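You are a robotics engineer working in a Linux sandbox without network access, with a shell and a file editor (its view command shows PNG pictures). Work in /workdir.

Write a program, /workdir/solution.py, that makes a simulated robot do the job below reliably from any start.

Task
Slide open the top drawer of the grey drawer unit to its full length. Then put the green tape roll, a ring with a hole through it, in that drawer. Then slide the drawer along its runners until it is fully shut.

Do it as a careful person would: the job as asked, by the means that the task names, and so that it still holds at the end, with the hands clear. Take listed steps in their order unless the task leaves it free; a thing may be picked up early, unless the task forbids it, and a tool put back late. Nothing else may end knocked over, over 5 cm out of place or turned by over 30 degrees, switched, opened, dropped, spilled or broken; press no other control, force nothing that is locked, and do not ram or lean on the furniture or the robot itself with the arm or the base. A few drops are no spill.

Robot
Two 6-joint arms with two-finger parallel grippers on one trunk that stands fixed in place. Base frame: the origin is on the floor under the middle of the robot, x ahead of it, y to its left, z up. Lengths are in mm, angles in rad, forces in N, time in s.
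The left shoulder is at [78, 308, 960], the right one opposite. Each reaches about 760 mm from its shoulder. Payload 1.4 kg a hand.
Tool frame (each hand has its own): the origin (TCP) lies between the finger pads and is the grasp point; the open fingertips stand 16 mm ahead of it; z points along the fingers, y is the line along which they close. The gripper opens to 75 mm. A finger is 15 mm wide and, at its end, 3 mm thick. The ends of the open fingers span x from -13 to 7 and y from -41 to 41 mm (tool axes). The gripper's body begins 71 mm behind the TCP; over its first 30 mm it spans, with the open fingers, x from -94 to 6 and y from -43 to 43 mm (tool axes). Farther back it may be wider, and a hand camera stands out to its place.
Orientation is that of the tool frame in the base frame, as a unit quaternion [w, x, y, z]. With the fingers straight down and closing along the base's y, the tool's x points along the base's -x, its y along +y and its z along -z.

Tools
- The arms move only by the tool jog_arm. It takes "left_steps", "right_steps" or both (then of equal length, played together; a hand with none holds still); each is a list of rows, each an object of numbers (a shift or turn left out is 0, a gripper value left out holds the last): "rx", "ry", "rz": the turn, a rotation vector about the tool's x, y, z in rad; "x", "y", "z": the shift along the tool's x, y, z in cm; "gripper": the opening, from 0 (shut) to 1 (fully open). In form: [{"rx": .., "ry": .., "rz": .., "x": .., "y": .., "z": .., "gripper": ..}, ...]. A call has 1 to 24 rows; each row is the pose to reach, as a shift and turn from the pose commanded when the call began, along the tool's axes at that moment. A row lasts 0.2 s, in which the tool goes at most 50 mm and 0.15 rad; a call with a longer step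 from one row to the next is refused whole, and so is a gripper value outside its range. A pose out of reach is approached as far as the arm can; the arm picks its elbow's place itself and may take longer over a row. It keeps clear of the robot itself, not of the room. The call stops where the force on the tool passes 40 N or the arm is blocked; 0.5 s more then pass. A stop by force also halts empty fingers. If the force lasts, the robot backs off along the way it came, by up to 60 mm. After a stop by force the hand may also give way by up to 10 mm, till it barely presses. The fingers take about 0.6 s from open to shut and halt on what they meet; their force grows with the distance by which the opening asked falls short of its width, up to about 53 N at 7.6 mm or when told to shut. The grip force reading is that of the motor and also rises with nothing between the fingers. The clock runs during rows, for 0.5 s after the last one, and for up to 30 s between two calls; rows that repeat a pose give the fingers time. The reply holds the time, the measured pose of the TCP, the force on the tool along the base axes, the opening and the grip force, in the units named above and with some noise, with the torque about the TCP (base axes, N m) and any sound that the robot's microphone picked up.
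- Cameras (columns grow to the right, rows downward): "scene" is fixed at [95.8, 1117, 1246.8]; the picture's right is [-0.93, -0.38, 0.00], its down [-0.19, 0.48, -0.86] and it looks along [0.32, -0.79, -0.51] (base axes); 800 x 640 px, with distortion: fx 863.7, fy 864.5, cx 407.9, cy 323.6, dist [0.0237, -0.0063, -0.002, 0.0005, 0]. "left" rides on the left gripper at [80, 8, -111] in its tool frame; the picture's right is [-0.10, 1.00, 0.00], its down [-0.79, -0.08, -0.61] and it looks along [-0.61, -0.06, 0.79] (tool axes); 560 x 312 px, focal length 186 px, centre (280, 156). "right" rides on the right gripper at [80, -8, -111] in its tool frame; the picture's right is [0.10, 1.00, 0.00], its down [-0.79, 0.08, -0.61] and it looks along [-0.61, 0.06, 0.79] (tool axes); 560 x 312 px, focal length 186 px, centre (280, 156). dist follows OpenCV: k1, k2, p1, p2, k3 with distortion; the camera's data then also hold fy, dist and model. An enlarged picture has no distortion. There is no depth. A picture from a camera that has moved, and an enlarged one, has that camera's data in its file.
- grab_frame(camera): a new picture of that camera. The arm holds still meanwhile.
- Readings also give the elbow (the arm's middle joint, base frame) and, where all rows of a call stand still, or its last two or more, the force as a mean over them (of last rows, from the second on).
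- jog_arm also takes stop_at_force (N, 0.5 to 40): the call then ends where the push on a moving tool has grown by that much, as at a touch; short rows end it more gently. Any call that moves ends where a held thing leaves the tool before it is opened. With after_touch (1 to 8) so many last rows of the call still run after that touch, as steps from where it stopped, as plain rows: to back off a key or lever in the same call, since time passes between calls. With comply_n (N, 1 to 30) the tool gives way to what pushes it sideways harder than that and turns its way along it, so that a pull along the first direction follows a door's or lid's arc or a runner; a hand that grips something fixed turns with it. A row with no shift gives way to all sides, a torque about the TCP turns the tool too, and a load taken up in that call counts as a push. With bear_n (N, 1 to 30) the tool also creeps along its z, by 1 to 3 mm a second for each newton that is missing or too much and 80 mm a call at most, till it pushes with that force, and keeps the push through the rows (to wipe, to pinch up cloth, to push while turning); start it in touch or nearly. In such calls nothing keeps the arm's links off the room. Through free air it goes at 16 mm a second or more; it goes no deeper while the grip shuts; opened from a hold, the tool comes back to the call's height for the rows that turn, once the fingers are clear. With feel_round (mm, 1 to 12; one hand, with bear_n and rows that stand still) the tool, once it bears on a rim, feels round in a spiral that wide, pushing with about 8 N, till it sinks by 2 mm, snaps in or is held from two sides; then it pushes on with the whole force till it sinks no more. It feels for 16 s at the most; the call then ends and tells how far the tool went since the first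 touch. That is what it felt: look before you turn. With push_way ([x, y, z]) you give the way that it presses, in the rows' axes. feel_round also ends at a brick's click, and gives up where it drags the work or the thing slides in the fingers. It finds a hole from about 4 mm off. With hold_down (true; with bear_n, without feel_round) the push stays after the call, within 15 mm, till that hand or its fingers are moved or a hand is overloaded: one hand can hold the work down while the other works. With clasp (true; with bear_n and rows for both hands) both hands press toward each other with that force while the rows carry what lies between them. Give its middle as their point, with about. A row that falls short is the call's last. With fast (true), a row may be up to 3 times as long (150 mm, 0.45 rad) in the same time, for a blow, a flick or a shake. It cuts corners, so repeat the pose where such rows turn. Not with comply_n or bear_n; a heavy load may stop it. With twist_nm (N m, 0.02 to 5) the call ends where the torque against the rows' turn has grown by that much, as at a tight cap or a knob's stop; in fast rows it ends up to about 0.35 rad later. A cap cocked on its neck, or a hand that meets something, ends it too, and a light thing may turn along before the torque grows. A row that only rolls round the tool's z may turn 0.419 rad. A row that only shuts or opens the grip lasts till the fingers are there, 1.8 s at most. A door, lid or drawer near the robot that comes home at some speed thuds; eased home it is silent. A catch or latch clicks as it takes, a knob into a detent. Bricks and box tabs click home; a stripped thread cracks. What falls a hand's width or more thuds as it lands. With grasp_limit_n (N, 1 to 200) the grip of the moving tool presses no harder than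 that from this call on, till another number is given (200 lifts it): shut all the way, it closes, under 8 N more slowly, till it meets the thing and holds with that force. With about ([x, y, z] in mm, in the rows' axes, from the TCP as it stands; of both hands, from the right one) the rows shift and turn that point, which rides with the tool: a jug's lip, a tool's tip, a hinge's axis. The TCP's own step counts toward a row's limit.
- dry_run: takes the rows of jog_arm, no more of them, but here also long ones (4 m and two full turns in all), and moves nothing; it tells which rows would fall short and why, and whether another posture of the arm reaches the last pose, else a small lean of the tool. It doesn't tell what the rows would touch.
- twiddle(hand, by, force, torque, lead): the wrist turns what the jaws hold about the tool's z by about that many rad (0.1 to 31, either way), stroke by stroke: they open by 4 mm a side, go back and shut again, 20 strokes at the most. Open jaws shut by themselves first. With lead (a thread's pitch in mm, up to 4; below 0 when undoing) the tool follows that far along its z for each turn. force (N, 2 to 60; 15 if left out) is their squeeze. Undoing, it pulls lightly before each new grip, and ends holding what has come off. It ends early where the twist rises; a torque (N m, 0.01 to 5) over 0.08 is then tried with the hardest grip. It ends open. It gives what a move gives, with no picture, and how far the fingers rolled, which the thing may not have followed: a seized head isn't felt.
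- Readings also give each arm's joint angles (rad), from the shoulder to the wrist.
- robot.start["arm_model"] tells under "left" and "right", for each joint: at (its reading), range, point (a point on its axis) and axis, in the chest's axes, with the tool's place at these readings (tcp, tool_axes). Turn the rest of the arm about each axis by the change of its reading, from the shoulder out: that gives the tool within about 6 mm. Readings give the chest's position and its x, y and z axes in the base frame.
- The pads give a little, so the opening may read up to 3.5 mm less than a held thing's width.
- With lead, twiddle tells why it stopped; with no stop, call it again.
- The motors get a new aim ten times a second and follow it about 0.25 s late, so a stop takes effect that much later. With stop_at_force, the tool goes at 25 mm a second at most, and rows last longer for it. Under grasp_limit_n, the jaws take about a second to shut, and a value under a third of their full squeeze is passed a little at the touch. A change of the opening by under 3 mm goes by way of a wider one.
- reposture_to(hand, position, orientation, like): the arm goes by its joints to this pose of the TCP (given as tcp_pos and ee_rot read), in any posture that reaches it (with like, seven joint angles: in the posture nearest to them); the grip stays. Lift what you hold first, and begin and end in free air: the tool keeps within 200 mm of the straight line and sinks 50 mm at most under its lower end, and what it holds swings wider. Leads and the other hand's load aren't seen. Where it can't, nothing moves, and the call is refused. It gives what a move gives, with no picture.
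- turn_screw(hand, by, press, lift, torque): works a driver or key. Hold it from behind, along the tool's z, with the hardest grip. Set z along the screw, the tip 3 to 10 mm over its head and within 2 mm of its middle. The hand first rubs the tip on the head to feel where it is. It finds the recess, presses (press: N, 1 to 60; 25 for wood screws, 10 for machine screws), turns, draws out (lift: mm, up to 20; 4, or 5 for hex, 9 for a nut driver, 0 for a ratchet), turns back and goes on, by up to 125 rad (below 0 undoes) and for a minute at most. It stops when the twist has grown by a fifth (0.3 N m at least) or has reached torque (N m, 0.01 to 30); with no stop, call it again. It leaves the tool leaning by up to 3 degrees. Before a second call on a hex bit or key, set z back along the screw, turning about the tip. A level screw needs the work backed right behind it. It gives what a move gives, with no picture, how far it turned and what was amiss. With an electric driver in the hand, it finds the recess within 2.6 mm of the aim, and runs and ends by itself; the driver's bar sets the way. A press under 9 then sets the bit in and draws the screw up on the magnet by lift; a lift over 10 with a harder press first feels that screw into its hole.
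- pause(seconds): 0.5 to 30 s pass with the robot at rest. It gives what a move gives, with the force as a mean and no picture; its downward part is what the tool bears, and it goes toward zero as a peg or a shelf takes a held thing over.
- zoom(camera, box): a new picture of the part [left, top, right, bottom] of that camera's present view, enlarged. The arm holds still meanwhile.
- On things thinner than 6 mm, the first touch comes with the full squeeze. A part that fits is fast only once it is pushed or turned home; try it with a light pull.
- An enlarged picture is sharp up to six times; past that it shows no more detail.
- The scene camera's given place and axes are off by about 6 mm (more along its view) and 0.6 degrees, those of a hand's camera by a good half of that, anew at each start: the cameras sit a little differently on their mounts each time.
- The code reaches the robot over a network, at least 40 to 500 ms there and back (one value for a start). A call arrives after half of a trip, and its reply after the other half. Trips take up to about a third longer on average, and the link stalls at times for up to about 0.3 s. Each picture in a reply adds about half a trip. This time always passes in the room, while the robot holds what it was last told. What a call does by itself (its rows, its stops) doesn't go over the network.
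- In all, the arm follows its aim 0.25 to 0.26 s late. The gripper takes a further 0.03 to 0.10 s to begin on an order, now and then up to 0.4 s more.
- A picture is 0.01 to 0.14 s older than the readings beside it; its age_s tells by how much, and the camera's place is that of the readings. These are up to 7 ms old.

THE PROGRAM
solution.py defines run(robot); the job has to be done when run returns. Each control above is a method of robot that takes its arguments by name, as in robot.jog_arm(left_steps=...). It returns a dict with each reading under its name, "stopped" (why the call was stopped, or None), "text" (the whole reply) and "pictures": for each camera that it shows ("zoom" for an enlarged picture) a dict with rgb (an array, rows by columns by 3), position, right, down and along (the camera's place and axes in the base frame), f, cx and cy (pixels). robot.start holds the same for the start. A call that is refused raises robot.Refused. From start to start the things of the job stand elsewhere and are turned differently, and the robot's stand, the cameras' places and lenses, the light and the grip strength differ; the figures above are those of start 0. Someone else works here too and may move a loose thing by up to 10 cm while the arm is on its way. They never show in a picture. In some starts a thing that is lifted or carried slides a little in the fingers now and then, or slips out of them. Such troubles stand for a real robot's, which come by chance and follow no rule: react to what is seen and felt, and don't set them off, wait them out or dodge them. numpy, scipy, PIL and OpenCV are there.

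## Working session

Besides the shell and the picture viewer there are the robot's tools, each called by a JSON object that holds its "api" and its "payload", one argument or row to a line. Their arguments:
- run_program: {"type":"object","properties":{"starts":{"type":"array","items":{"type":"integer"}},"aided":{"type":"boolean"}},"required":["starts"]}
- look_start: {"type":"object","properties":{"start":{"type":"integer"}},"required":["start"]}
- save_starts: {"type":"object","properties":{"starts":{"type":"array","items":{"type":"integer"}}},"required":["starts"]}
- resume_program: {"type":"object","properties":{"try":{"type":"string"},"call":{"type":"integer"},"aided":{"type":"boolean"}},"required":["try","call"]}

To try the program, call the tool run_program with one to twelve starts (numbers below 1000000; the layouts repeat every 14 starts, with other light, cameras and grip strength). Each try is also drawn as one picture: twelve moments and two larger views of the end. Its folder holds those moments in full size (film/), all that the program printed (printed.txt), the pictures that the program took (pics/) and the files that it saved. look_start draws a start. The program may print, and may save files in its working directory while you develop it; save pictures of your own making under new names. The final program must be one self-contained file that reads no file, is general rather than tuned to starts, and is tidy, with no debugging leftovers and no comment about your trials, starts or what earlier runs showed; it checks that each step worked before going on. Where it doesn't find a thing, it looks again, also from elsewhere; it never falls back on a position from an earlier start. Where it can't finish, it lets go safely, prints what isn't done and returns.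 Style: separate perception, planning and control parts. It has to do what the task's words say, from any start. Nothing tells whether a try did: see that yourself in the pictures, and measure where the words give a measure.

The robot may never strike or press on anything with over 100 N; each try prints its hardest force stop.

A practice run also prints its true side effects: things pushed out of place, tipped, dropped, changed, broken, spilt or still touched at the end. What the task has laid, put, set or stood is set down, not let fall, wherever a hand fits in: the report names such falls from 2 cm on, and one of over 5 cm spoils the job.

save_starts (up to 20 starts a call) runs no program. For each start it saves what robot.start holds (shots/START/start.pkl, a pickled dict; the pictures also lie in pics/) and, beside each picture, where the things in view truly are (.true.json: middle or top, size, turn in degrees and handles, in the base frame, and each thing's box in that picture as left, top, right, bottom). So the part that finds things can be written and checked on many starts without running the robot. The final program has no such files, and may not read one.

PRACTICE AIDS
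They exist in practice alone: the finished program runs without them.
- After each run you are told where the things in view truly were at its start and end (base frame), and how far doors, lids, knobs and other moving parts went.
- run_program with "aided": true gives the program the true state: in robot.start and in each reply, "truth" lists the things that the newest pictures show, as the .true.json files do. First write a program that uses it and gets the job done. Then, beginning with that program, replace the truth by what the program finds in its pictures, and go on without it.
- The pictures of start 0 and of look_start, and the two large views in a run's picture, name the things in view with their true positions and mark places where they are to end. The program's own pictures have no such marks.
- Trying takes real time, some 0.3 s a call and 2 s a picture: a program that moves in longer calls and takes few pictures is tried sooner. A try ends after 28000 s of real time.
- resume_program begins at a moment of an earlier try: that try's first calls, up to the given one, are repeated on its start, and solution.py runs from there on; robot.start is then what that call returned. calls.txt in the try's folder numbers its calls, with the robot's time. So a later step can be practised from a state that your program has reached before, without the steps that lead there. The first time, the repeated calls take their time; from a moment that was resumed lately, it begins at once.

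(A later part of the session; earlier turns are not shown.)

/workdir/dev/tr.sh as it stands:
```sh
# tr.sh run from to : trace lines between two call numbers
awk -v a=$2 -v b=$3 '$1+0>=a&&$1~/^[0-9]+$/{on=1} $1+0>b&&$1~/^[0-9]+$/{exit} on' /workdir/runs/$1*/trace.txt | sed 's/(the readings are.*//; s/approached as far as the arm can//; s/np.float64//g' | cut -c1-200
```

```bash
cd /workdir; sh dev/tr.sh 029_start12 66 80 | cut -c1-200 | head -30; for s in 21 23; do echo == $s; grep -B9 -A5 PUSHED runs/029_start$s/trace.txt | sed 's/np.float64//g' | cut -c1-170; done
```

```text
66 t130 r 24 [-24.9 9.5 690.9] lag [-3.9 2.4 5. ] [-0.3 -0.8 -0.1] F [-4 -1 0] w 0.0 
67 t133 r 7 [-68.9 -1.6 696.7] lag [3. 0.5 -7.9] [0.6 -0.5 0.1] F [3 2 5] w 0.0 
68 t134 r 1 [-64.4 -3.3 688.9] lag [3.3 0.7 -7.3] [0.5 -0.4 0.2] F [0 0 2] w 0.0 
69 FIT score 84 share 0.79 open 455.0 true 455.0 chg [1.3 -0.1 -2.1] [3.1 6.2 12.2 0. ] yaw 178.7 mount [-1.2 3.9 2.7]
70 TAPE (([-132.7, -28.7, 612.7]), [0.03, -0.01, 1.0]) true (([-134., -24., 609.]), 0)
71 t138 r 10 [-76.2 -8.5 622.3] lag [5.3 -0. -5.8] [0.8 0.4 0.1] F [3 1 4] w 0.0 
72 t139 r 1 [-72.6 -8.8 619.9] lag [6.1 -1.1 -5.2] [0.4 0.4 0.1] F [0 1 2] w 0.0 
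73 t143 r 14 [-114.3 -27.9 609.3] lag [-3.6 -2. 5.9] [-1.2 -0. 0.1] F [-2 0 -1] w 0.0 
74 t144 r 4 [-134.3 -33.3 643.1] lag [6.6 2.6 -16.7] [2.1 -0.3 0.4] F [1 1 3] w 0.0 
75 t146 r 6 [-118. -28.3 610.2] lag [-0.4 1.7 -4.1] [-0.3 -0.1 0.1] F [-2 -1 -4] w 0.0 stopped in row 5 (right hand): the force on the tool passed its limit at 40 N 
>> locate_tape
76 TAPE (([-178.2, -41.9, 603.7]), [-0.03, 0.0, 1.0]) true (([-179., -37., 609.]), 0) (([-2., -60., 500.]), 0)
>> pick
FAR 733.5806248289925
>> drag_nearer 18.0
!! drag_nearer no clear way for the right arm
>> locate_tape
77 TAPE (([-185. , -43.3, 611.6]), [-0.01, 0.0, 1.0]) true (([-179., -37., 609.]), 0) (([-2., -60., 500.]), 0)
>> pick
FAR 740.4812282198644
>> drag_nearer 18.0
!! drag_nearer no clear way for the right arm
>> locate_tape
78 TAPE (([-184.9, -43.5, 611.8]), [-0.01, 0.01, 1.0]) true (([-179., -37., 609.]), 0) (([-2., -60., 500.]), 0)
>> pick
FAR 740.4149769589268
>> drag_nearer 18.0
!! drag_nearer no clear way for the right arm
>> locate_tape
79 TAPE (([-185. , -43.3, 611.7]), [-0.02, 0.0, 1.0]) true (([-179., -37., 609.]), 0) (([-2., -60., 500.]), 0)
== 21
67 t130 r 24 [-63. 47.3 689.5] lag [-4.2 2.1 5.8] [-0.4 -0.8 0.2] F [-1 0 -1] w 0.0 
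68 t132 r 7 [-115.2 50.3 692.2] lag [1.5 -1.8 -4.1] [-0. 0. 0.1] F [2 1 3] w 0.0 
69 FIT score 91 share 0.78 open 433.0 true 433.0 chg [-2.3 -2.6 1.7] [-4.1 4.3 3.1 0. ] yaw -179.6 mount [1.8 -0.9 2.3]
70 TAPE (([-184.3, 27.8, 605.9]), [0.02, -0.01, 1.0]) true (([-183., 26., 609.]), 0)
71 t137 r 10 [-123.1 47.3 620.4] lag [0.5 -1.9 -2.6] [-0.3 -0.1 -0.2] F [4 3 5] w 0.0 
72 t141 r 14 [-175.1 27.1 624.5] lag [1.5 -0.8 -6.6] [0.6 -0.1 0.2] F [13 4 10] w 0.0 
73 t142 r 2 [-174.9 27.5 622.2] lag [2.2 -0.1 -8.3] [0.5 0. 0.2] F [4 1 4] w 0.0 
74 t145 r 11 [-97.8 51.6 677.9] lag [-6. -0.7 9. ] [-1.2 0.1 -0.1] F [-5 -2 -5] w 0.0 
75 t146 r 2 [-102.7 52.4 687.1] lag [-7.7 -1.2 11.4] [-1.3 0.3 -0.2] F [1 0 -3] w 0.0 
PUSHED to 724
>> locate_tape
76 TAPE (([-129.3, 2.8, 607.2]), [0.05, -0.01, 1.0]) true (([-126., -1., 609.]), 0)
>> pick
FAR 645.0989212084652
>> drag_nearer 18.0
== 23
68 t133 r 9 [-72.5 -38.7 625.6] lag [3.2 0.5 -8. ] [0.5 -0.3 -0.1] F [5 2 5] w 0.2 
69 t134 r 1 [-71.5 -39.4 622.8] lag [5.2 0.8 -10.4] [0.9 -0.4 -0.1] F [1 1 4] w 0.2 
70 t135 r 1 [-67.7 -39.1 615.9] lag [3.2 0.8 -5.5] [0.3 -0.4 -0.1] F [-3 -2 -1] w 0.2 
71 t136 r 1 [-67.7 -39. 616. ] lag [1.7 0.7 -2. ] [0.3 -0.4 -0.1] F [-2 0 0] w 0.2 
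72 t137 r 1 [-66.9 -38.8 615.3] lag [-0.4 0.5 1.9] [0.2 -0.4 -0.1] F [-3 -1 -3] w 0.2 
73 t140 r 13 [-115.5 -55.6 629.7] lag [2.8 -0.5 -7.3] [0.8 -0.5 0. ] F [10 4 8] w 0.2 
74 t142 r 3 [-118. -57.7 629.2] lag [8.4 0.5 -16. ] [1.8 -0.5 0.1] F [7 2 6] w 0.2 
75 t143 r 3 [-117.3 -58.1 628.9] lag [12.8 1.9 -23.6] [2.8 -0.5 -0.1] F [0 1 4] w 0.2 
76 t146 r 11 [-46.9 -31.9 679. ] lag [-4.2 1. 10. ] [-1.1 0. -0.3] F [-4 -2 -4] w 0.2 
PUSHED to 724
>> locate_tape
77 TAPE None true (([-90., -1., 609.]), 0) (([51., -60., 500.]), 0)
78 TAPE (([-93.4, 17.2, 583.7]), [0.01, -0.01, 1.0]) true (([-90., -1., 609.]), 0) (([51., -60., 500.]), 0)
>> pick
 grasp right [-86.8 19.3 620.8] lean 40 az -163
```

View /workdir/runs/029_start12/film.png

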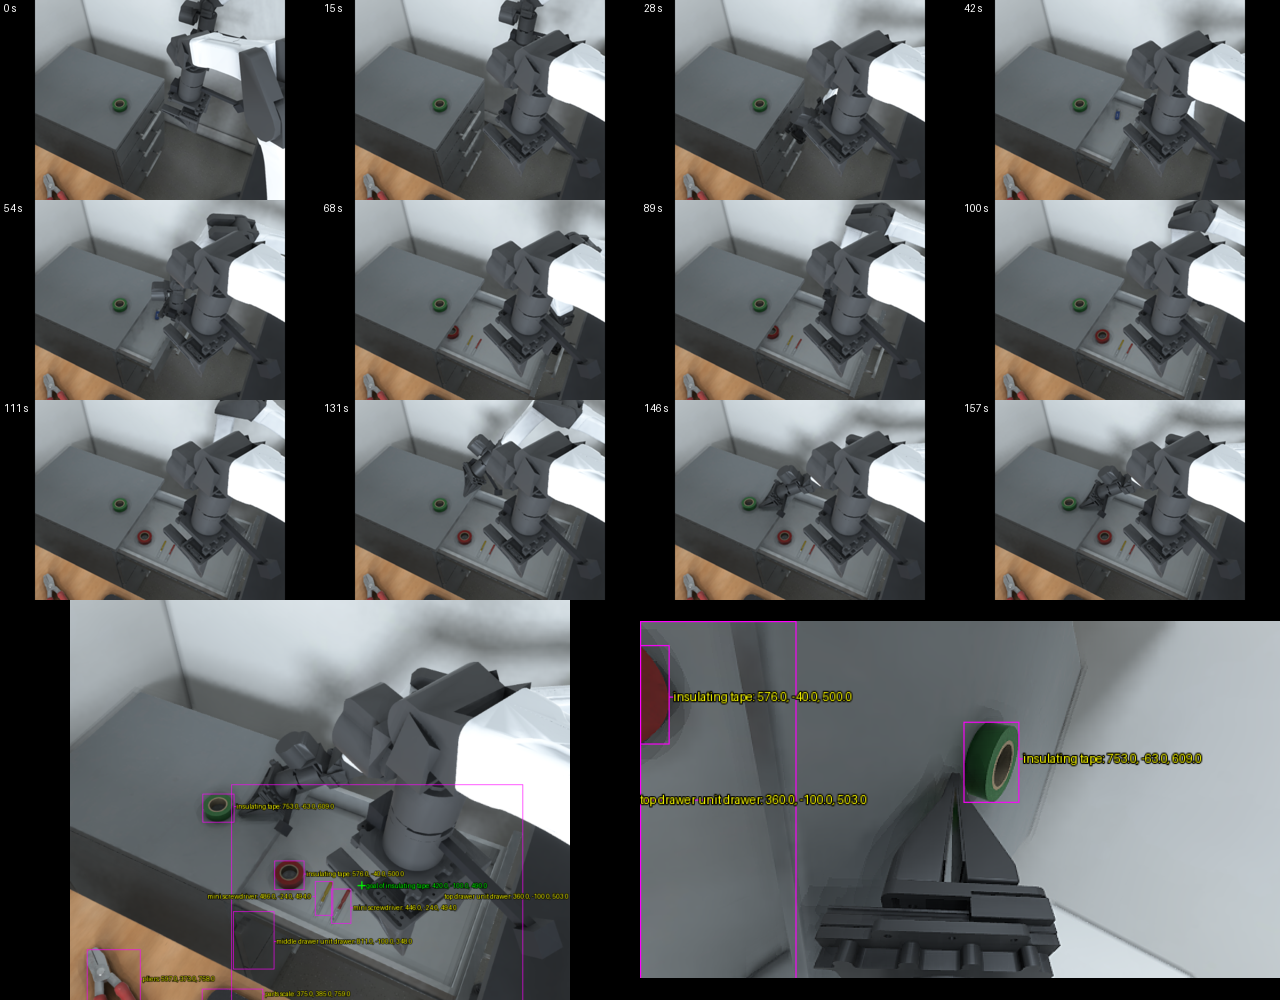

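```bash
cd /workdir; ls; wc -l src/*.py; cat src/a_head.py src/c_plan.py
```

```text
dev
pics
runs
shots
solution.py
src
start0
  135 src/a_head.py
  471 src/b_see.py
  356 src/c_plan.py
  114 src/d_ctl.py
  408 src/e_job.py
 1484 total
"""Open the top drawer fully, lay the green tape roll in it, and shut the drawer.

Lengths are in mm, angles in rad. Poses are 4 x 4 matrices. The "unit frame" has its
origin on the floor under the shut top handle, x along the way the drawers open, z up.

Parts: geometry, perception (pictures to poses), planning (poses and ways for the arms),
control (moving an arm), and the job itself.
"""
import itertools
import re
from collections import Counter
from dataclasses import dataclass

import cv2
import numpy as np
from scipy import ndimage
from scipy.optimize import least_squares
from scipy.spatial.transform import Rotation

# The drawer unit's make, in the unit frame.
FRONT, BACK, HALF_WIDTH, FOOT, TOP = -37.0, -592.0, 210.0, 48.0, 600.0
BAR_HEIGHTS, BAR_HALF, BAR_RADIUS = (516.0, 367.0, 157.0), 85.0, 6.0
GAP_HEIGHTS = (576.0, 457.5, 278.0)
PANEL_BACK, PANEL_FOOT, PANEL_TOP = -55.0, 459.0, 574.0
TRAY_FRONT, TRAY_FLOOR, TRAY_RIM = -68.0, 490.0, 550.0
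WALL_INNER, WALL_OUTER = 166.0, 178.0
TRAVEL = 455.0

# The tape roll's make.
TAPE_RADIUS, TAPE_CORE_RADIUS, TAPE_HEIGHT = 31.0, 19.0, 19.0

# The robot's make, in the base frame.
FULL_OPENING, COLUMN_RADIUS = 75.0, 85.0
PLATFORM = np.array([[[-250.0, -460.0, 780.0], [160.0, 460.0, 858.0]]])

X, Y, Z = np.eye(3)


class Trouble(Exception):
    """A step did not work out."""


# ======================================================================================
# Geometry
# ======================================================================================

def normed(v):
    v = np.asarray(v, float)
    return v / np.linalg.norm(v, axis=-1, keepdims=True)


def dot(a, b):
    return (a * b).sum(axis=-1)


def turn(vector):
    return Rotation.from_rotvec(vector).as_matrix()


def turn_vector(matrix):
    return Rotation.from_matrix(matrix).as_rotvec()


def pose(axes=np.eye(3), place=(0.0, 0.0, 0.0)):
    result = np.eye(4)
    result[:3, :3], result[:3, 3] = axes, place
    return result


def inverse(p):
    return pose(p[:3, :3].T, -p[:3, :3].T @ p[:3, 3])


def apply(p, points):
    return np.asarray(points, float) @ p[:3, :3].T + p[:3, 3]


def shifted(p, by):
    return pose(p[:3, :3], p[:3, 3] + by)


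def raised(p, height):
    return shifted(p, Z * max(0.0, height - p[2, 3]))


def backed(p, distance):
    """The pose drawn back along the tool's fingers."""
    return shifted(p, -distance * p[:3, 2])


def heading(azimuth):
    return np.array([np.cos(azimuth), np.sin(azimuth), 0.0])


def azimuth_of(v):
    return np.arctan2(v[1], v[0])


def leaning(azimuth, lean, roll=0.0):
    """Tool axes with the fingers leaning from straight down toward an azimuth."""
    return turn(Z * azimuth) @ turn(Y * (np.pi - lean)) @ turn(Z * roll)


def gap_between(a, b):
    """Distance and angle between two poses."""
    return (np.linalg.norm(a[:3, 3] - b[:3, 3]),
            np.linalg.norm(turn_vector(a[:3, :3].T @ b[:3, :3])))


def line_of_poses(a, b, step=30.0, turn_step=0.1):
    """Evenly spaced poses after a, up to b."""
    distance, angle = gap_between(a, b)
    count = max(1, int(np.ceil(max(distance / step, angle / turn_step))))
    shares = np.arange(1, count + 1)[:, None] / count
    poses = np.tile(np.eye(4), (count, 1, 1))
    poses[:, :3, :3] = a[:3, :3] @ turn(shares * turn_vector(a[:3, :3].T @ b[:3, :3]))
    poses[:, :3, 3] = a[:3, 3] + shares * (b[:3, 3] - a[:3, 3])
    return poses


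def poses_through(stops, step=30.0, turn_step=0.1):
    """Poses on straight lines from the first stop through the others."""
    return np.concatenate([line_of_poses(a, b, step, turn_step) for a, b in itertools.pairwise(stops)])


def unit_boxes(opening, spread=0.0):
    """The unit's solid parts as (low corner, high corner), with its top drawer out by opening +- spread."""
    under, least, most = TRAY_FLOOR - 12, opening - spread, opening + spread
    return np.array([
        [[BACK, -HALF_WIDTH, FOOT], [FRONT, HALF_WIDTH, TOP]],
        [[PANEL_BACK + least, -HALF_WIDTH, PANEL_FOOT], [FRONT + most, HALF_WIDTH, PANEL_TOP]],
        [[TRAY_FRONT + least, -WALL_OUTER, under], [FRONT + most, WALL_OUTER, TRAY_RIM]],
        [[TRAY_FRONT, -WALL_OUTER, under], [FRONT + most, WALL_OUTER, TRAY_FLOOR]],
        [[TRAY_FRONT, -WALL_OUTER, under], [FRONT + most, -WALL_INNER, TRAY_RIM]],
        [[TRAY_FRONT, WALL_INNER, under], [FRONT + most, WALL_OUTER, TRAY_RIM]]])
# ======================================================================================
# Planning
# ======================================================================================

class Survey:
    """Where the unit stands, how far it is open, and how far each arm's readings are off."""

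    def __init__(self):
        self.unit = np.eye(4)
        self.opening, self.opening_doubt = 0.0, 0.1
        self.sightings = []
        self.errors = {}

    def add(self, side, reading, seen):
        """Take in that the tool, read at one pose, was seen at another (unit frame)."""
        self.sightings.append((reading, seen))
        read, saw = np.array(self.sightings).swapaxes(0, 1)
        a, b = (p[:, :3, 3] - p[:, :3, 3].mean(axis=0) for p in (read, saw))
        by_places = (a.T @ b)[:2, :2] / (5.0 ** 2 * np.sqrt(len(a)))
        by_axes = (read[:, :3, :3] @ saw[:, :3, :3].swapaxes(1, 2)).mean(axis=0)[:2, :2] / (2 * 0.04 ** 2)
        fit = by_places + by_axes
        axes = turn(Z * np.arctan2(fit[1, 0] - fit[0, 1], fit[0, 0] + fit[1, 1]))
        self.unit = pose(axes, (read[:, :3, 3] - saw[:, :3, 3] @ axes.T).mean(axis=0) * (1, 1, 0))
        true = self.unit @ seen
        self.errors[side] = pose(true[:3, :3] @ reading[:3, :3].T, true[:3, 3] - reading[:3, 3])

    def error(self, side):
        return self.errors.get(side, np.eye(4))

    def doubts(self, side, reading):
        """How far the tool may be turned and shifted from where it is reckoned to be."""
        if side not in self.errors:
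            return 0.06, 22.0
        distance, angle = gap_between(self.sightings[-1][0], reading)
        change = min(1.0, distance / 600 + angle / 3)
        return 0.015 + 0.025 * change, 4.0 + 8.0 * change

    def in_unit(self, side, reading):
        error = self.error(side)
        return inverse(self.unit) @ pose(error[:3, :3] @ reading[:3, :3], reading[:3, 3] + error[:3, 3])

    def as_read(self, side, poses):
        error, result = self.error(side), self.unit @ poses
        result[..., :3, :3] = error[:3, :3].T @ result[..., :3, :3]
        result[..., :3, 3] -= error[:3, 3]
        return result

    def full_opening(self):
        """How far the drawer can come out: to the end of its runners, or to the robot's column."""
        x, y, _ = inverse(self.unit)[:3, 3]
        limits = [TRAVEL]
        for front, half_width in ((BAR_RADIUS, BAR_HALF), (FRONT, HALF_WIDTH)):
            aside = max(0.0, abs(y) - half_width)
            if aside < COLUMN_RADIUS:
                limits.append(x - np.sqrt(COLUMN_RADIUS ** 2 - aside ** 2) - front)
        return min(limits)


class ArmModel:
    """An arm's joints: base yaw, three pitches, wrist yaw and roll."""
    SHOULDER_OUT, UPPER_ARM, FOREARM, ELBOW_SET, WRIST = 20.0, 264.0, 252.2, 0.24, 74.0
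    TCP_FROM_WRIST = np.array([44.0, 0.0, 166.3])
    LIMITS = np.array([[-1.45, 2.0], [0.0, 3.0], [-1.47, 1.47], [-1.4, 1.4], [-1.98, 1.98]])

    def __init__(self, description, chest):
        self.base = np.array([*description["point"][0][:2], description["point"][1][2]]) + chest

    def solve(self, poses):
        """For tool poses as read: in joint range, shoulder-to-wrist stretch, and balls round the links."""
        x, z = poses[:, :3, 0], poses[:, :3, 2]
        wrist = poses[:, :3, 3] - poses[:, :3, :3] @ self.TCP_FROM_WRIST
        out = normed((wrist - self.base) * (1, 1, 0))
        across = np.cross(Z, out)
        hand = normed(z - across * dot(z, across)[:, None])
        under = np.cross(across, hand)
        shoulder, knuckle = self.base + self.SHOULDER_OUT * out, wrist - self.WRIST * hand
        stretch = np.linalg.norm(knuckle - shoulder, axis=1)

        def pitch(v):
            return np.arctan2(dot(v, out), v[:, 2])

        a, b = self.UPPER_ARM, self.FOREARM
        bend = np.arccos(np.clip((stretch ** 2 - a ** 2 - b ** 2) / (2 * a * b), -1, 1))
        lift = pitch(knuckle - shoulder) - np.arctan2(b * np.sin(bend), a + b * np.cos(bend))
        joints = np.c_[lift, bend + self.ELBOW_SET, pitch(hand) % (2 * np.pi) - lift - bend - self.ELBOW_SET,
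                       np.arcsin(np.clip(dot(z, across), -1, 1)),
                       np.arctan2(dot(np.cross(under, x), z), dot(under, x))]
        in_range = ((joints > self.LIMITS[:, 0]) & (joints < self.LIMITS[:, 1])).all(axis=1)
        elbow = shoulder + a * (np.sin(lift)[:, None] * out + np.cos(lift)[:, None] * Z)
        balls = [(wrist - 65 * under, 48), (knuckle, 55)]
        balls += [(elbow + share * (knuckle - elbow), 52) for share in (0, 0.2, 0.4, 0.6, 0.8)]
        balls += [(shoulder + share * (elbow - shoulder), 45) for share in (0.5, 0.75)]
        centres, radii = zip(*balls)
        return in_range, stretch, np.stack(centres, axis=1), np.array(radii)


def hand_balls(width):
    """Balls (centre in the tool frame, radius with a margin) that cover the hand."""
    half = width / 2
    paired = [(0, half + 1.5, 10, 6), (-5, half + 4, -15, 14), (-22, half + 6, -25, 14),
              (-42, half + 8, -42, 16), (-62, half + 10, -50, 20), (-86, half + 10, -58, 22),
              (2, half + 14, -60, 20), (-2, 36, -80, 22), (-86, 36, -80, 22)]
    single = [(-44, 0, -115, 42), (-44, 0, -165, 42), (88, 0, -121, 29), (40, 0, -120, 18)]
    balls = np.array(paired + [(x, -y, z, r) for x, y, z, r in paired] + single, float)
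    return balls[:, :3], balls[:, 3]


def box_distances(points, boxes):
    beyond = np.maximum(boxes[:, 0] - points[..., None, :], points[..., None, :] - boxes[:, 1])
    return (np.linalg.norm(np.maximum(beyond, 0), axis=-1) + np.minimum(beyond.max(axis=-1), 0)).min(axis=-1)


def longest_run(values, good):
    """The first and last value of the longest unbroken run of good ones."""
    labels, _ = ndimage.label(good)
    run = values[labels == np.bincount(labels)[1:].argmax() + 1]
    return run[0], run[-1]


def first_of(options, good):
    return options[good.argmax()] if good.any() else None


PAST_SHUT = 25.0


@dataclass
class Hold:
    """A grip on a part of the drawer: the tool's pose is origin shifted along x, from low to high.

    It is taken at start; if that is None, at the drawer's opening. The fingers come open to width,
    from depth behind it.
    """
    origin: np.ndarray
    thickness: float
    width: float
    depth: float = 55.0
    low: float = 0.0
    high: float = 0.0
    start: float | None = None
    worth: float = 0.0

    @property
    def spot(self):
        return tuple(self.origin[:3, 3])

    def at(self, x):
        return shifted(self.origin, X * x)

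    def room(self, sense, x):
        return self.high - x if sense > 0 else x - self.low


class Planner:
    """Poses and ways for one arm, in the unit frame."""
    LANE_HALF, BODY_MARGIN = 330.0, 22.0
    EASY_STRETCH, FAR_STRETCH, FULL_STRETCH = 502.0, 509.0, 514.0
    CLUTTER_TOP = TRAY_FLOOR + 55

    def __init__(self, side, model, survey):
        self.side, self.model, self.survey = side, model, survey

    def margins(self, poses, width=FULL_OPENING, stretch=EASY_STRETCH, boxes=None, tray=None):
        """For each pose, the least room left to any obstacle; -inf where the arm can't take it."""
        poses = np.reshape(poses, (-1, 4, 4))
        in_range, stretches, links, link_radii = self.model.solve(self.survey.as_read(self.side, poses))
        centres, hand_radii = hand_balls(width)
        hand = centres @ poses[:, :3, :3].swapaxes(1, 2) + poses[:, None, :3, 3]
        balls = np.concatenate([hand, apply(inverse(self.survey.unit), links)], axis=1)
        in_base = apply(self.survey.unit, balls)
        room = np.min([box_distances(balls, unit_boxes(self.survey.opening) if boxes is None else boxes),
                       box_distances(in_base, PLATFORM) - self.BODY_MARGIN,
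                       np.linalg.norm(in_base[..., :2], axis=-1) - COLUMN_RADIUS], axis=0)
        beside = self.LANE_HALF - abs(hand[..., 1])
        if tray is not None:
            above = np.maximum(hand[..., 2] - self.CLUTTER_TOP, 0)
            beside = np.minimum(beside, np.hypot(tray.room_at(hand), above))
        room[:, :len(centres)] = np.minimum(room[:, :len(centres)], beside)
        room = (room - np.r_[hand_radii, link_radii]).min(axis=1)
        return np.where(in_range & (stretches <= stretch), room, -np.inf)

    def free(self, *args, **options):
        return self.margins(*args, **options) >= 0

    def base(self):
        return apply(inverse(self.survey.unit), self.model.base)

    def facing(self, point):
        return azimuth_of(point - self.base())

    def ways(self, start, goal, width):
        """Lists of poses to pass from start to goal that keep clear; roomy and short ones first."""
        boxes = unit_boxes(self.survey.opening, 2 * self.survey.opening_doubt)

        def room(*stops):
            return self.margins(poses_through(stops, 12.0), width, self.FULL_STRETCH, boxes).min()

        def exits(end, needed):
            out = heading(self.facing(end[:3, 3]))
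            options = [shifted(end, Z * up + out * away)
                       for up in (0, 45, 100, 160, 230) for away in (0, 70, -70, 140)]
            return options[:1] + [option for option in options[1:] if room(end, option) >= needed]

        def length(stops):
            return sum(gap_between(a, b)[0] for a, b in itertools.pairwise([start, *stops, goal]))

        ends = self.margins([start, goal], width, np.inf, boxes)
        tight = np.where(np.isfinite(ends), np.minimum(ends - 2, 10.0), 10.0)
        pairs = sorted(itertools.product(exits(start, tight[0]), exits(goal, tight[1])), key=length)
        facing = self.facing((start[:3, 3] + goal[:3, 3]) / 2)
        hubs = [pose(leaning(facing, 0.3), self.base() * (1, 1, 0) + out * heading(facing) + Z * height)
                for out, height in itertools.product((380.0, 450.0), (720.0, 800.0))]
        detours = sorted(((a, hub, b) for a, b in pairs[::5] for hub in hubs), key=length)
        direct = pairs[:1] if gap_between(start, goal)[0] < 70 else []
        least = tight.min()
        for options, needed in ((direct, least), (pairs, 15.0), (pairs, least), (detours, least)):
            for stops in options:
                if room(*stops) >= needed:
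                    legs = itertools.pairwise([start, *stops, goal])
                    yield [b for a, b in legs if not np.allclose(a, b)] or [goal]

    def parking(self, home):
        """A folded pose, turned from the other arm as far as the lane or the home pose shows room."""
        facings = np.pi + np.linspace(0.4, -1.0, 8) * (1 if self.side == "left" else -1)
        aside = abs(self.base()[1] + 300 * np.sin(facings))
        facing = facings[(aside <= max(self.LANE_HALF - 45, abs(home[1, 3]), aside.min())).argmax()]
        return pose(leaning(facing, 0.0), self.base() + 200 * heading(facing) + 40 * Z)

    def stroke_margins(self, hold, xs, boxes):
        """The room left at places along a hold, both in the grip and drawn back from it."""
        return np.min([self.margins([backed(hold.at(x), back) for x in xs], hold.width, boxes=boxes)
                       for back in (0, hold.depth)], axis=0)

    def front_holds(self, sense, tool):
        """The grips on the handle's bar and over the drawer's front that give a stroke out (1) or in (-1)."""
        rolls = (-np.pi / 2, np.pi / 2)
        holds = [Hold(pose(leaning(np.pi, lean, roll), Z * BAR_HEIGHTS[0]), 2 * BAR_RADIUS, 38.0)
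                 for lean in np.radians(np.arange(20, 56, 5)) for roll in rolls]
        holds += [Hold(pose(leaning(np.pi, 0.0, roll), ((FRONT + TRAY_FRONT) / 2, y, TRAY_RIM - 4)),
                       FRONT - TRAY_FRONT, 66.0, 72.0)
                  for y in (-120.0, -60.0, 0.0, 60.0, 120.0) for roll in rolls]
        openings, opening = np.arange(-PAST_SHUT, TRAVEL + 61, 5.0), self.survey.opening
        for hold in holds:
            on_bar = hold.origin[0, 3] == 0
            margins = self.stroke_margins(hold, openings, unit_boxes(0.0, 0.0 if on_bar else 20.0))
            good = np.where(on_bar & (openings < 0), np.isfinite(margins), margins >= 0)
            if not good.any():
                continue
            hold.low, hold.high = longest_run(openings, good)
            room = hold.high - opening if sense > 0 else opening - hold.low + 100 * (hold.low < -10)
            if hold.low + 10 <= opening <= hold.high - 25 and room > (100 if sense > 0 else 30):
                hold.worth = 150 + room + hold.high / 100 - 15 * gap_between(tool, hold.origin)[1]
                yield hold

    def wall_holds(self, sense):
        """The grips on the side walls of the tray that give a stroke out (1) or in (-1)."""
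        xs, opening = np.arange(0.0, TRAVEL, 5.0), self.survey.opening
        wanted = self.survey.full_opening() - opening + 60 if sense > 0 else opening
        for y, azimuth, lean in itertools.product((-1, 1), (np.pi, 0.0), (0.0, 0.2, -0.2)):
            origin = pose(leaning(azimuth, lean), (0, y * (WALL_INNER + WALL_OUTER) / 2, TRAY_RIM - 14))
            hold = Hold(origin, WALL_OUTER - WALL_INNER, 52.0)
            follows = self.stroke_margins(hold, xs, unit_boxes(2 * TRAVEL) + 10 * X) >= 0
            if not follows.any():
                continue
            hold.low, hold.high = longest_run(xs, follows)
            grips = self.stroke_margins(hold, xs, unit_boxes(opening, 20.0)) >= 0
            starts = xs[grips & (xs >= hold.low) & (xs <= min(hold.high, TRAY_FRONT + opening - 35))]
            if not len(starts):
                continue
            hold.start = starts[abs(starts - (hold.low + hold.high - sense * wanted) / 2).argmin()]
            if hold.room(sense, hold.start) > 40:
                stretch = self.model.solve(self.survey.as_read(self.side, hold.at(hold.start)[None]))[1][0]
                hold.worth = (min(hold.room(sense, hold.start), wanted + 30) / 3 - max(0.0, stretch - 460)
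                              - 25 * abs(lean) - 10 * (azimuth == 0))
                yield hold

    def holds(self, sense, tool):
        return [*self.front_holds(sense, tool), *self.wall_holds(sense)]

    def view_of(self, target, distance):
        """A pose from which the camera sees a point just past the fingertips, or None."""
        options = []
        for swing, lean in itertools.product((0.0, 0.5, -0.5), (0.0, 0.2, 0.4, 0.6, 0.8)):
            axes = leaning(self.facing(target) + swing, lean)
            options.append(pose(axes, target - axes @ (80 - 0.36 * distance, 0, 0.93 * distance - 111)))
        return first_of(options, self.margins(options) > 10)

    def tray_view(self, x):
        """A pose that shows both walls of the open tray, with the picture's long side along it; or None."""
        near, options = np.sign(self.base()[1]), []
        for lean, height, side, along in itertools.product(
                (0.25, 0.12, 0.0), (850, 820, 790), (near, -near), (0, -30, 30, -60, 60)):
            axes = leaning(-side * np.pi / 2, -lean)
            eye = np.array([x + along, side * (WALL_OUTER - (height - TRAY_RIM) * np.tan(lean)), height])
            options.append(pose(axes, eye - axes @ (80, 0, -111)))
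        return first_of(options, self.margins(options, 0.0) > 10)

    def grasps(self, centre):
        """Grasps across a roll that lies flat, the most upright first."""
        swings = np.radians([0, 15, -15, 30, -30, 50, -50, 70, -70, 90, -90])
        options = []
        for lean, swing in itertools.product(np.radians(np.arange(0, 43, 2.5)), swings):
            axes = leaning(self.facing(centre) + swing, lean)
            place = centre - axes @ (-1.5, 0, 9)
            place[2] = centre[2] - TAPE_HEIGHT / 2 + 4 + 16 * np.cos(lean) + 7 * np.sin(lean)
            options.append(pose(axes, place))
        return options

    def grasp(self, centre, tray=None):
        """The most upright grasp across a roll that lies flat, or None."""
        options = self.grasps(centre)
        return first_of(options, self.free(options, tray=tray) & self.free([backed(p, 70) for p in options]))

    def hook(self, centre):
        """A pose with the shut fingertips on a far roll, in its hole's mouth if they get there; or None."""
        facing, options = self.facing(centre), []
        roll = np.sign(np.sin(facing)) * -1.7
        shortfalls, leans = (0, 3, 6, 10, 15, 20, 24, 29, 35), np.arange(35, 61, 2.5)
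        for short, lean in sorted(itertools.product(shortfalls, leans), key=sum):
            axes = leaning(facing, np.radians(lean), roll)
            tips = centre - short * heading(facing) + Z * TAPE_HEIGHT / 2
            options.append(pose(axes, tips - axes @ (-3, 0, 16)))
        return first_of(options, self.free(options, 0.0, self.FAR_STRETCH)
                        & self.free([backed(p, 60) for p in options], 0.0))

    def nearer_spot(self, centre):
        """The closest spot well inside the unit's top where a roll is easy to grasp, or None."""
        xs, ys = np.meshgrid(np.arange(FRONT - 52, BACK, -8.0),
                             np.arange(-HALF_WIDTH + 50, HALF_WIDTH - 49, 8.0))
        spots = np.c_[xs.ravel(), ys.ravel(), np.full(xs.size, centre[2])]
        spots = spots[np.argsort(np.linalg.norm(spots - centre, axis=1))]
        options = [pose(leaning(self.facing(spot), lean), spot + Z * 12)
                   for lean in np.radians([38, 41]) for spot in spots]
        return first_of(np.vstack([spots, spots]), self.free(options))

    def set_down(self, axes, held, tray):
        """The tool's pose that rests the held roll on the freest part of the tray, or None."""
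        xs, ys = np.meshgrid(np.arange(FRONT + 60, TRAY_FRONT + tray.opening - 50, 12.0),
                             np.arange(-108.0, 109.0, 12.0))
        spots = np.c_[xs.ravel(), ys.ravel(), np.full(xs.size, TRAY_FLOOR)]
        spots = spots[tray.room_at(spots) > TAPE_RADIUS + 6]
        best, best_worth = None, -np.inf
        for swing in np.radians(np.arange(-90, 91, 15)) if len(spots) else ():
            turned = pose(turn(Z * swing) @ axes)
            tape = held.seen_from(turned)
            options = [shifted(turned, spot + Z * tape.half_height() - tape.centre) for spot in spots]
            clear = np.min([self.margins([shifted(p, Z * up) for p in options], tray=tray)
                            for up in (0.0, 40.0, 130.0)], axis=0)
            worth = (np.minimum(tray.room_at(spots) - TAPE_RADIUS, 35) + 3 * np.minimum(clear, 6)
                     - 6 * abs(swing) - 0.03 * spots[:, 0])
            worth[clear < 0] = -np.inf
            if worth.max() > best_worth:
                best, best_worth = options[worth.argmax()], worth.max()
        return best
```

```bash
cd /workdir; cat src/d_ctl.py
```

```text
# ======================================================================================
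# Control
# ======================================================================================

class Arm:
    """One arm with its camera. Poses here are as the motors read them, in the base frame.

    The joints are soft, so the pose commanded (aim) is kept apart from the pose reached (tool).
    """

    def __init__(self, robot, side):
        self.robot, self.side = robot, side
        self.mount_error = np.zeros(3)
        self.usual_lag = np.zeros(3)
        self.finger_views, self.clicks, self.adrift = [], 0, False
        self._read(robot.start)
        self.home = self.aim = self.tool
        self.size = robot.start["pictures"][side]["rgb"].shape[1::-1]

    def _read(self, reply):
        w, x, y, z = reply[f"{self.side}_ee_rot"]
        self.tool = pose(Rotation.from_quat([x, y, z, w]).as_matrix(), reply[f"{self.side}_tcp_pos"])
        self.force = np.array(reply[f"{self.side}_contact_force"], float)
        self.width = reply[f"{self.side}_gripper_width"]
        self.clicks += "click" in reply.get("text", "")

    def _steps(self, aims, width=None):
        rows = []
        for step in inverse(self.aim) @ np.reshape(aims, (-1, 4, 4)):
            values = [*step[:3, 3] / 10, *turn_vector(step[:3, :3])]
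            rows.append(dict(zip(("x", "y", "z", "rx", "ry", "rz"), map(float, values))))
            if width is not None:
                rows[-1]["gripper"] = width / FULL_OPENING
        return {f"{self.side}_steps": rows}

    @property
    def lag(self):
        return self.aim[:3, 3] - self.tool[:3, 3]

    @property
    def here(self):
        """The pose from which to plan small steps: the place reached, the axes commanded."""
        return shifted(self.aim, -self.lag)

    def follow(self, aims, width=None):
        """Command poses, one a row. Tells whether all were in reach; raises Trouble at a stop."""
        for first in range(0, len(aims), 24):
            rows = [self.aim, *aims[first:first + 24]]
            reply = self.robot.jog_arm(**self._steps(rows[1:], width))
            self._read(reply)
            if reply["stopped"]:
                self.aim, self.adrift = self.tool, True
                raise Trouble(f"the {self.side} arm {reply['stopped']}")
            short = re.search(r"out of reach.*?row (\d+)(?:.*?short by ([\d.]+) mm)?", reply["text"])
            if short:
                asked, before = rows[int(short[1])], rows[int(short[1]) - 1]
                back = line_of_poses(asked, before, 1.0, 0.003)
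                self.aim = back[min(int(float(short[2] or 50)), len(back) - 1)]
                self.adrift = True
                return False
            self.aim = rows[-1]
        return True

    def can_pass(self, stops):
        rows = poses_through([self.aim, *stops], 1000.0, 1.0)
        return "fall short" not in self.robot.dry_run(**self._steps(rows))["text"]

    def push(self, by, step):
        """Shift the aim, whatever the tool makes of it. Tells whether that was in reach."""
        return self.follow(line_of_poses(self.aim, shifted(self.aim, by), step))

    def relax(self):
        """Take back what the aim has run ahead of the tool."""
        if np.linalg.norm(self.usual_lag - self.lag) > 8:
            self.push(self.usual_lag - self.lag, 6.0)

    def move(self, stops, step=30.0, within=6.0, width=None):
        """Go in straight lines through stops, and correct what the soft joints leave over."""
        goal = stops[-1][:3, 3]
        far = np.linalg.norm(goal - self.tool[:3, 3]) > 60
        lead = self.usual_lag if far else self.lag
        self.follow(poses_through([self.aim] + [shifted(stop, lead) for stop in stops], step), width)
        if far and self.adrift and gap_between(self.aim, self.tool)[1] > 0.025:
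            self.aim, self.usual_lag, self.adrift = self.tool, np.zeros(3), False
            self.follow(line_of_poses(self.aim, stops[-1], step))
        for gain in (1.0, 0.9, 0.8, 0.7):
            miss = goal - self.tool[:3, 3]
            if np.linalg.norm(miss) <= within:
                break
            pressing = np.linalg.norm(self.lag - self.usual_lag) > 22 or -self.force @ normed(miss) > 18
            if pressing or not self.push(gain * miss, step):
                break
        if np.linalg.norm(goal - self.tool[:3, 3]) > within + 10:
            self.relax()
            raise Trouble(f"the {self.side} arm did not reach its goal")
        if far:
            self.usual_lag += 0.5 * (self.lag - self.usual_lag)

    def set_fingers(self, width):
        self.follow([self.aim], width)
        return self.width

    def view(self, around=None, times=1.0):
        """A picture of the whole view, or enlarged around a pixel."""
        half = np.array(self.size) / 2
        middle = half if around is None else np.clip(around, half / times, 2 * half - half / times)
        box = [int(round(v)) for v in (*middle - half / times, *middle + half / times)]
        picture = self.robot.zoom(camera=self.side, box=box)["pictures"]["zoom"]
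        if around is None and self.width > FULL_OPENING - 1 and len(self.finger_views) < 4:
            self.finger_views.append(View(picture, self.tool))
            self.mount_error = mount_error(self.finger_views)
        return View(picture, self.tool, self.mount_error, self.width)
```

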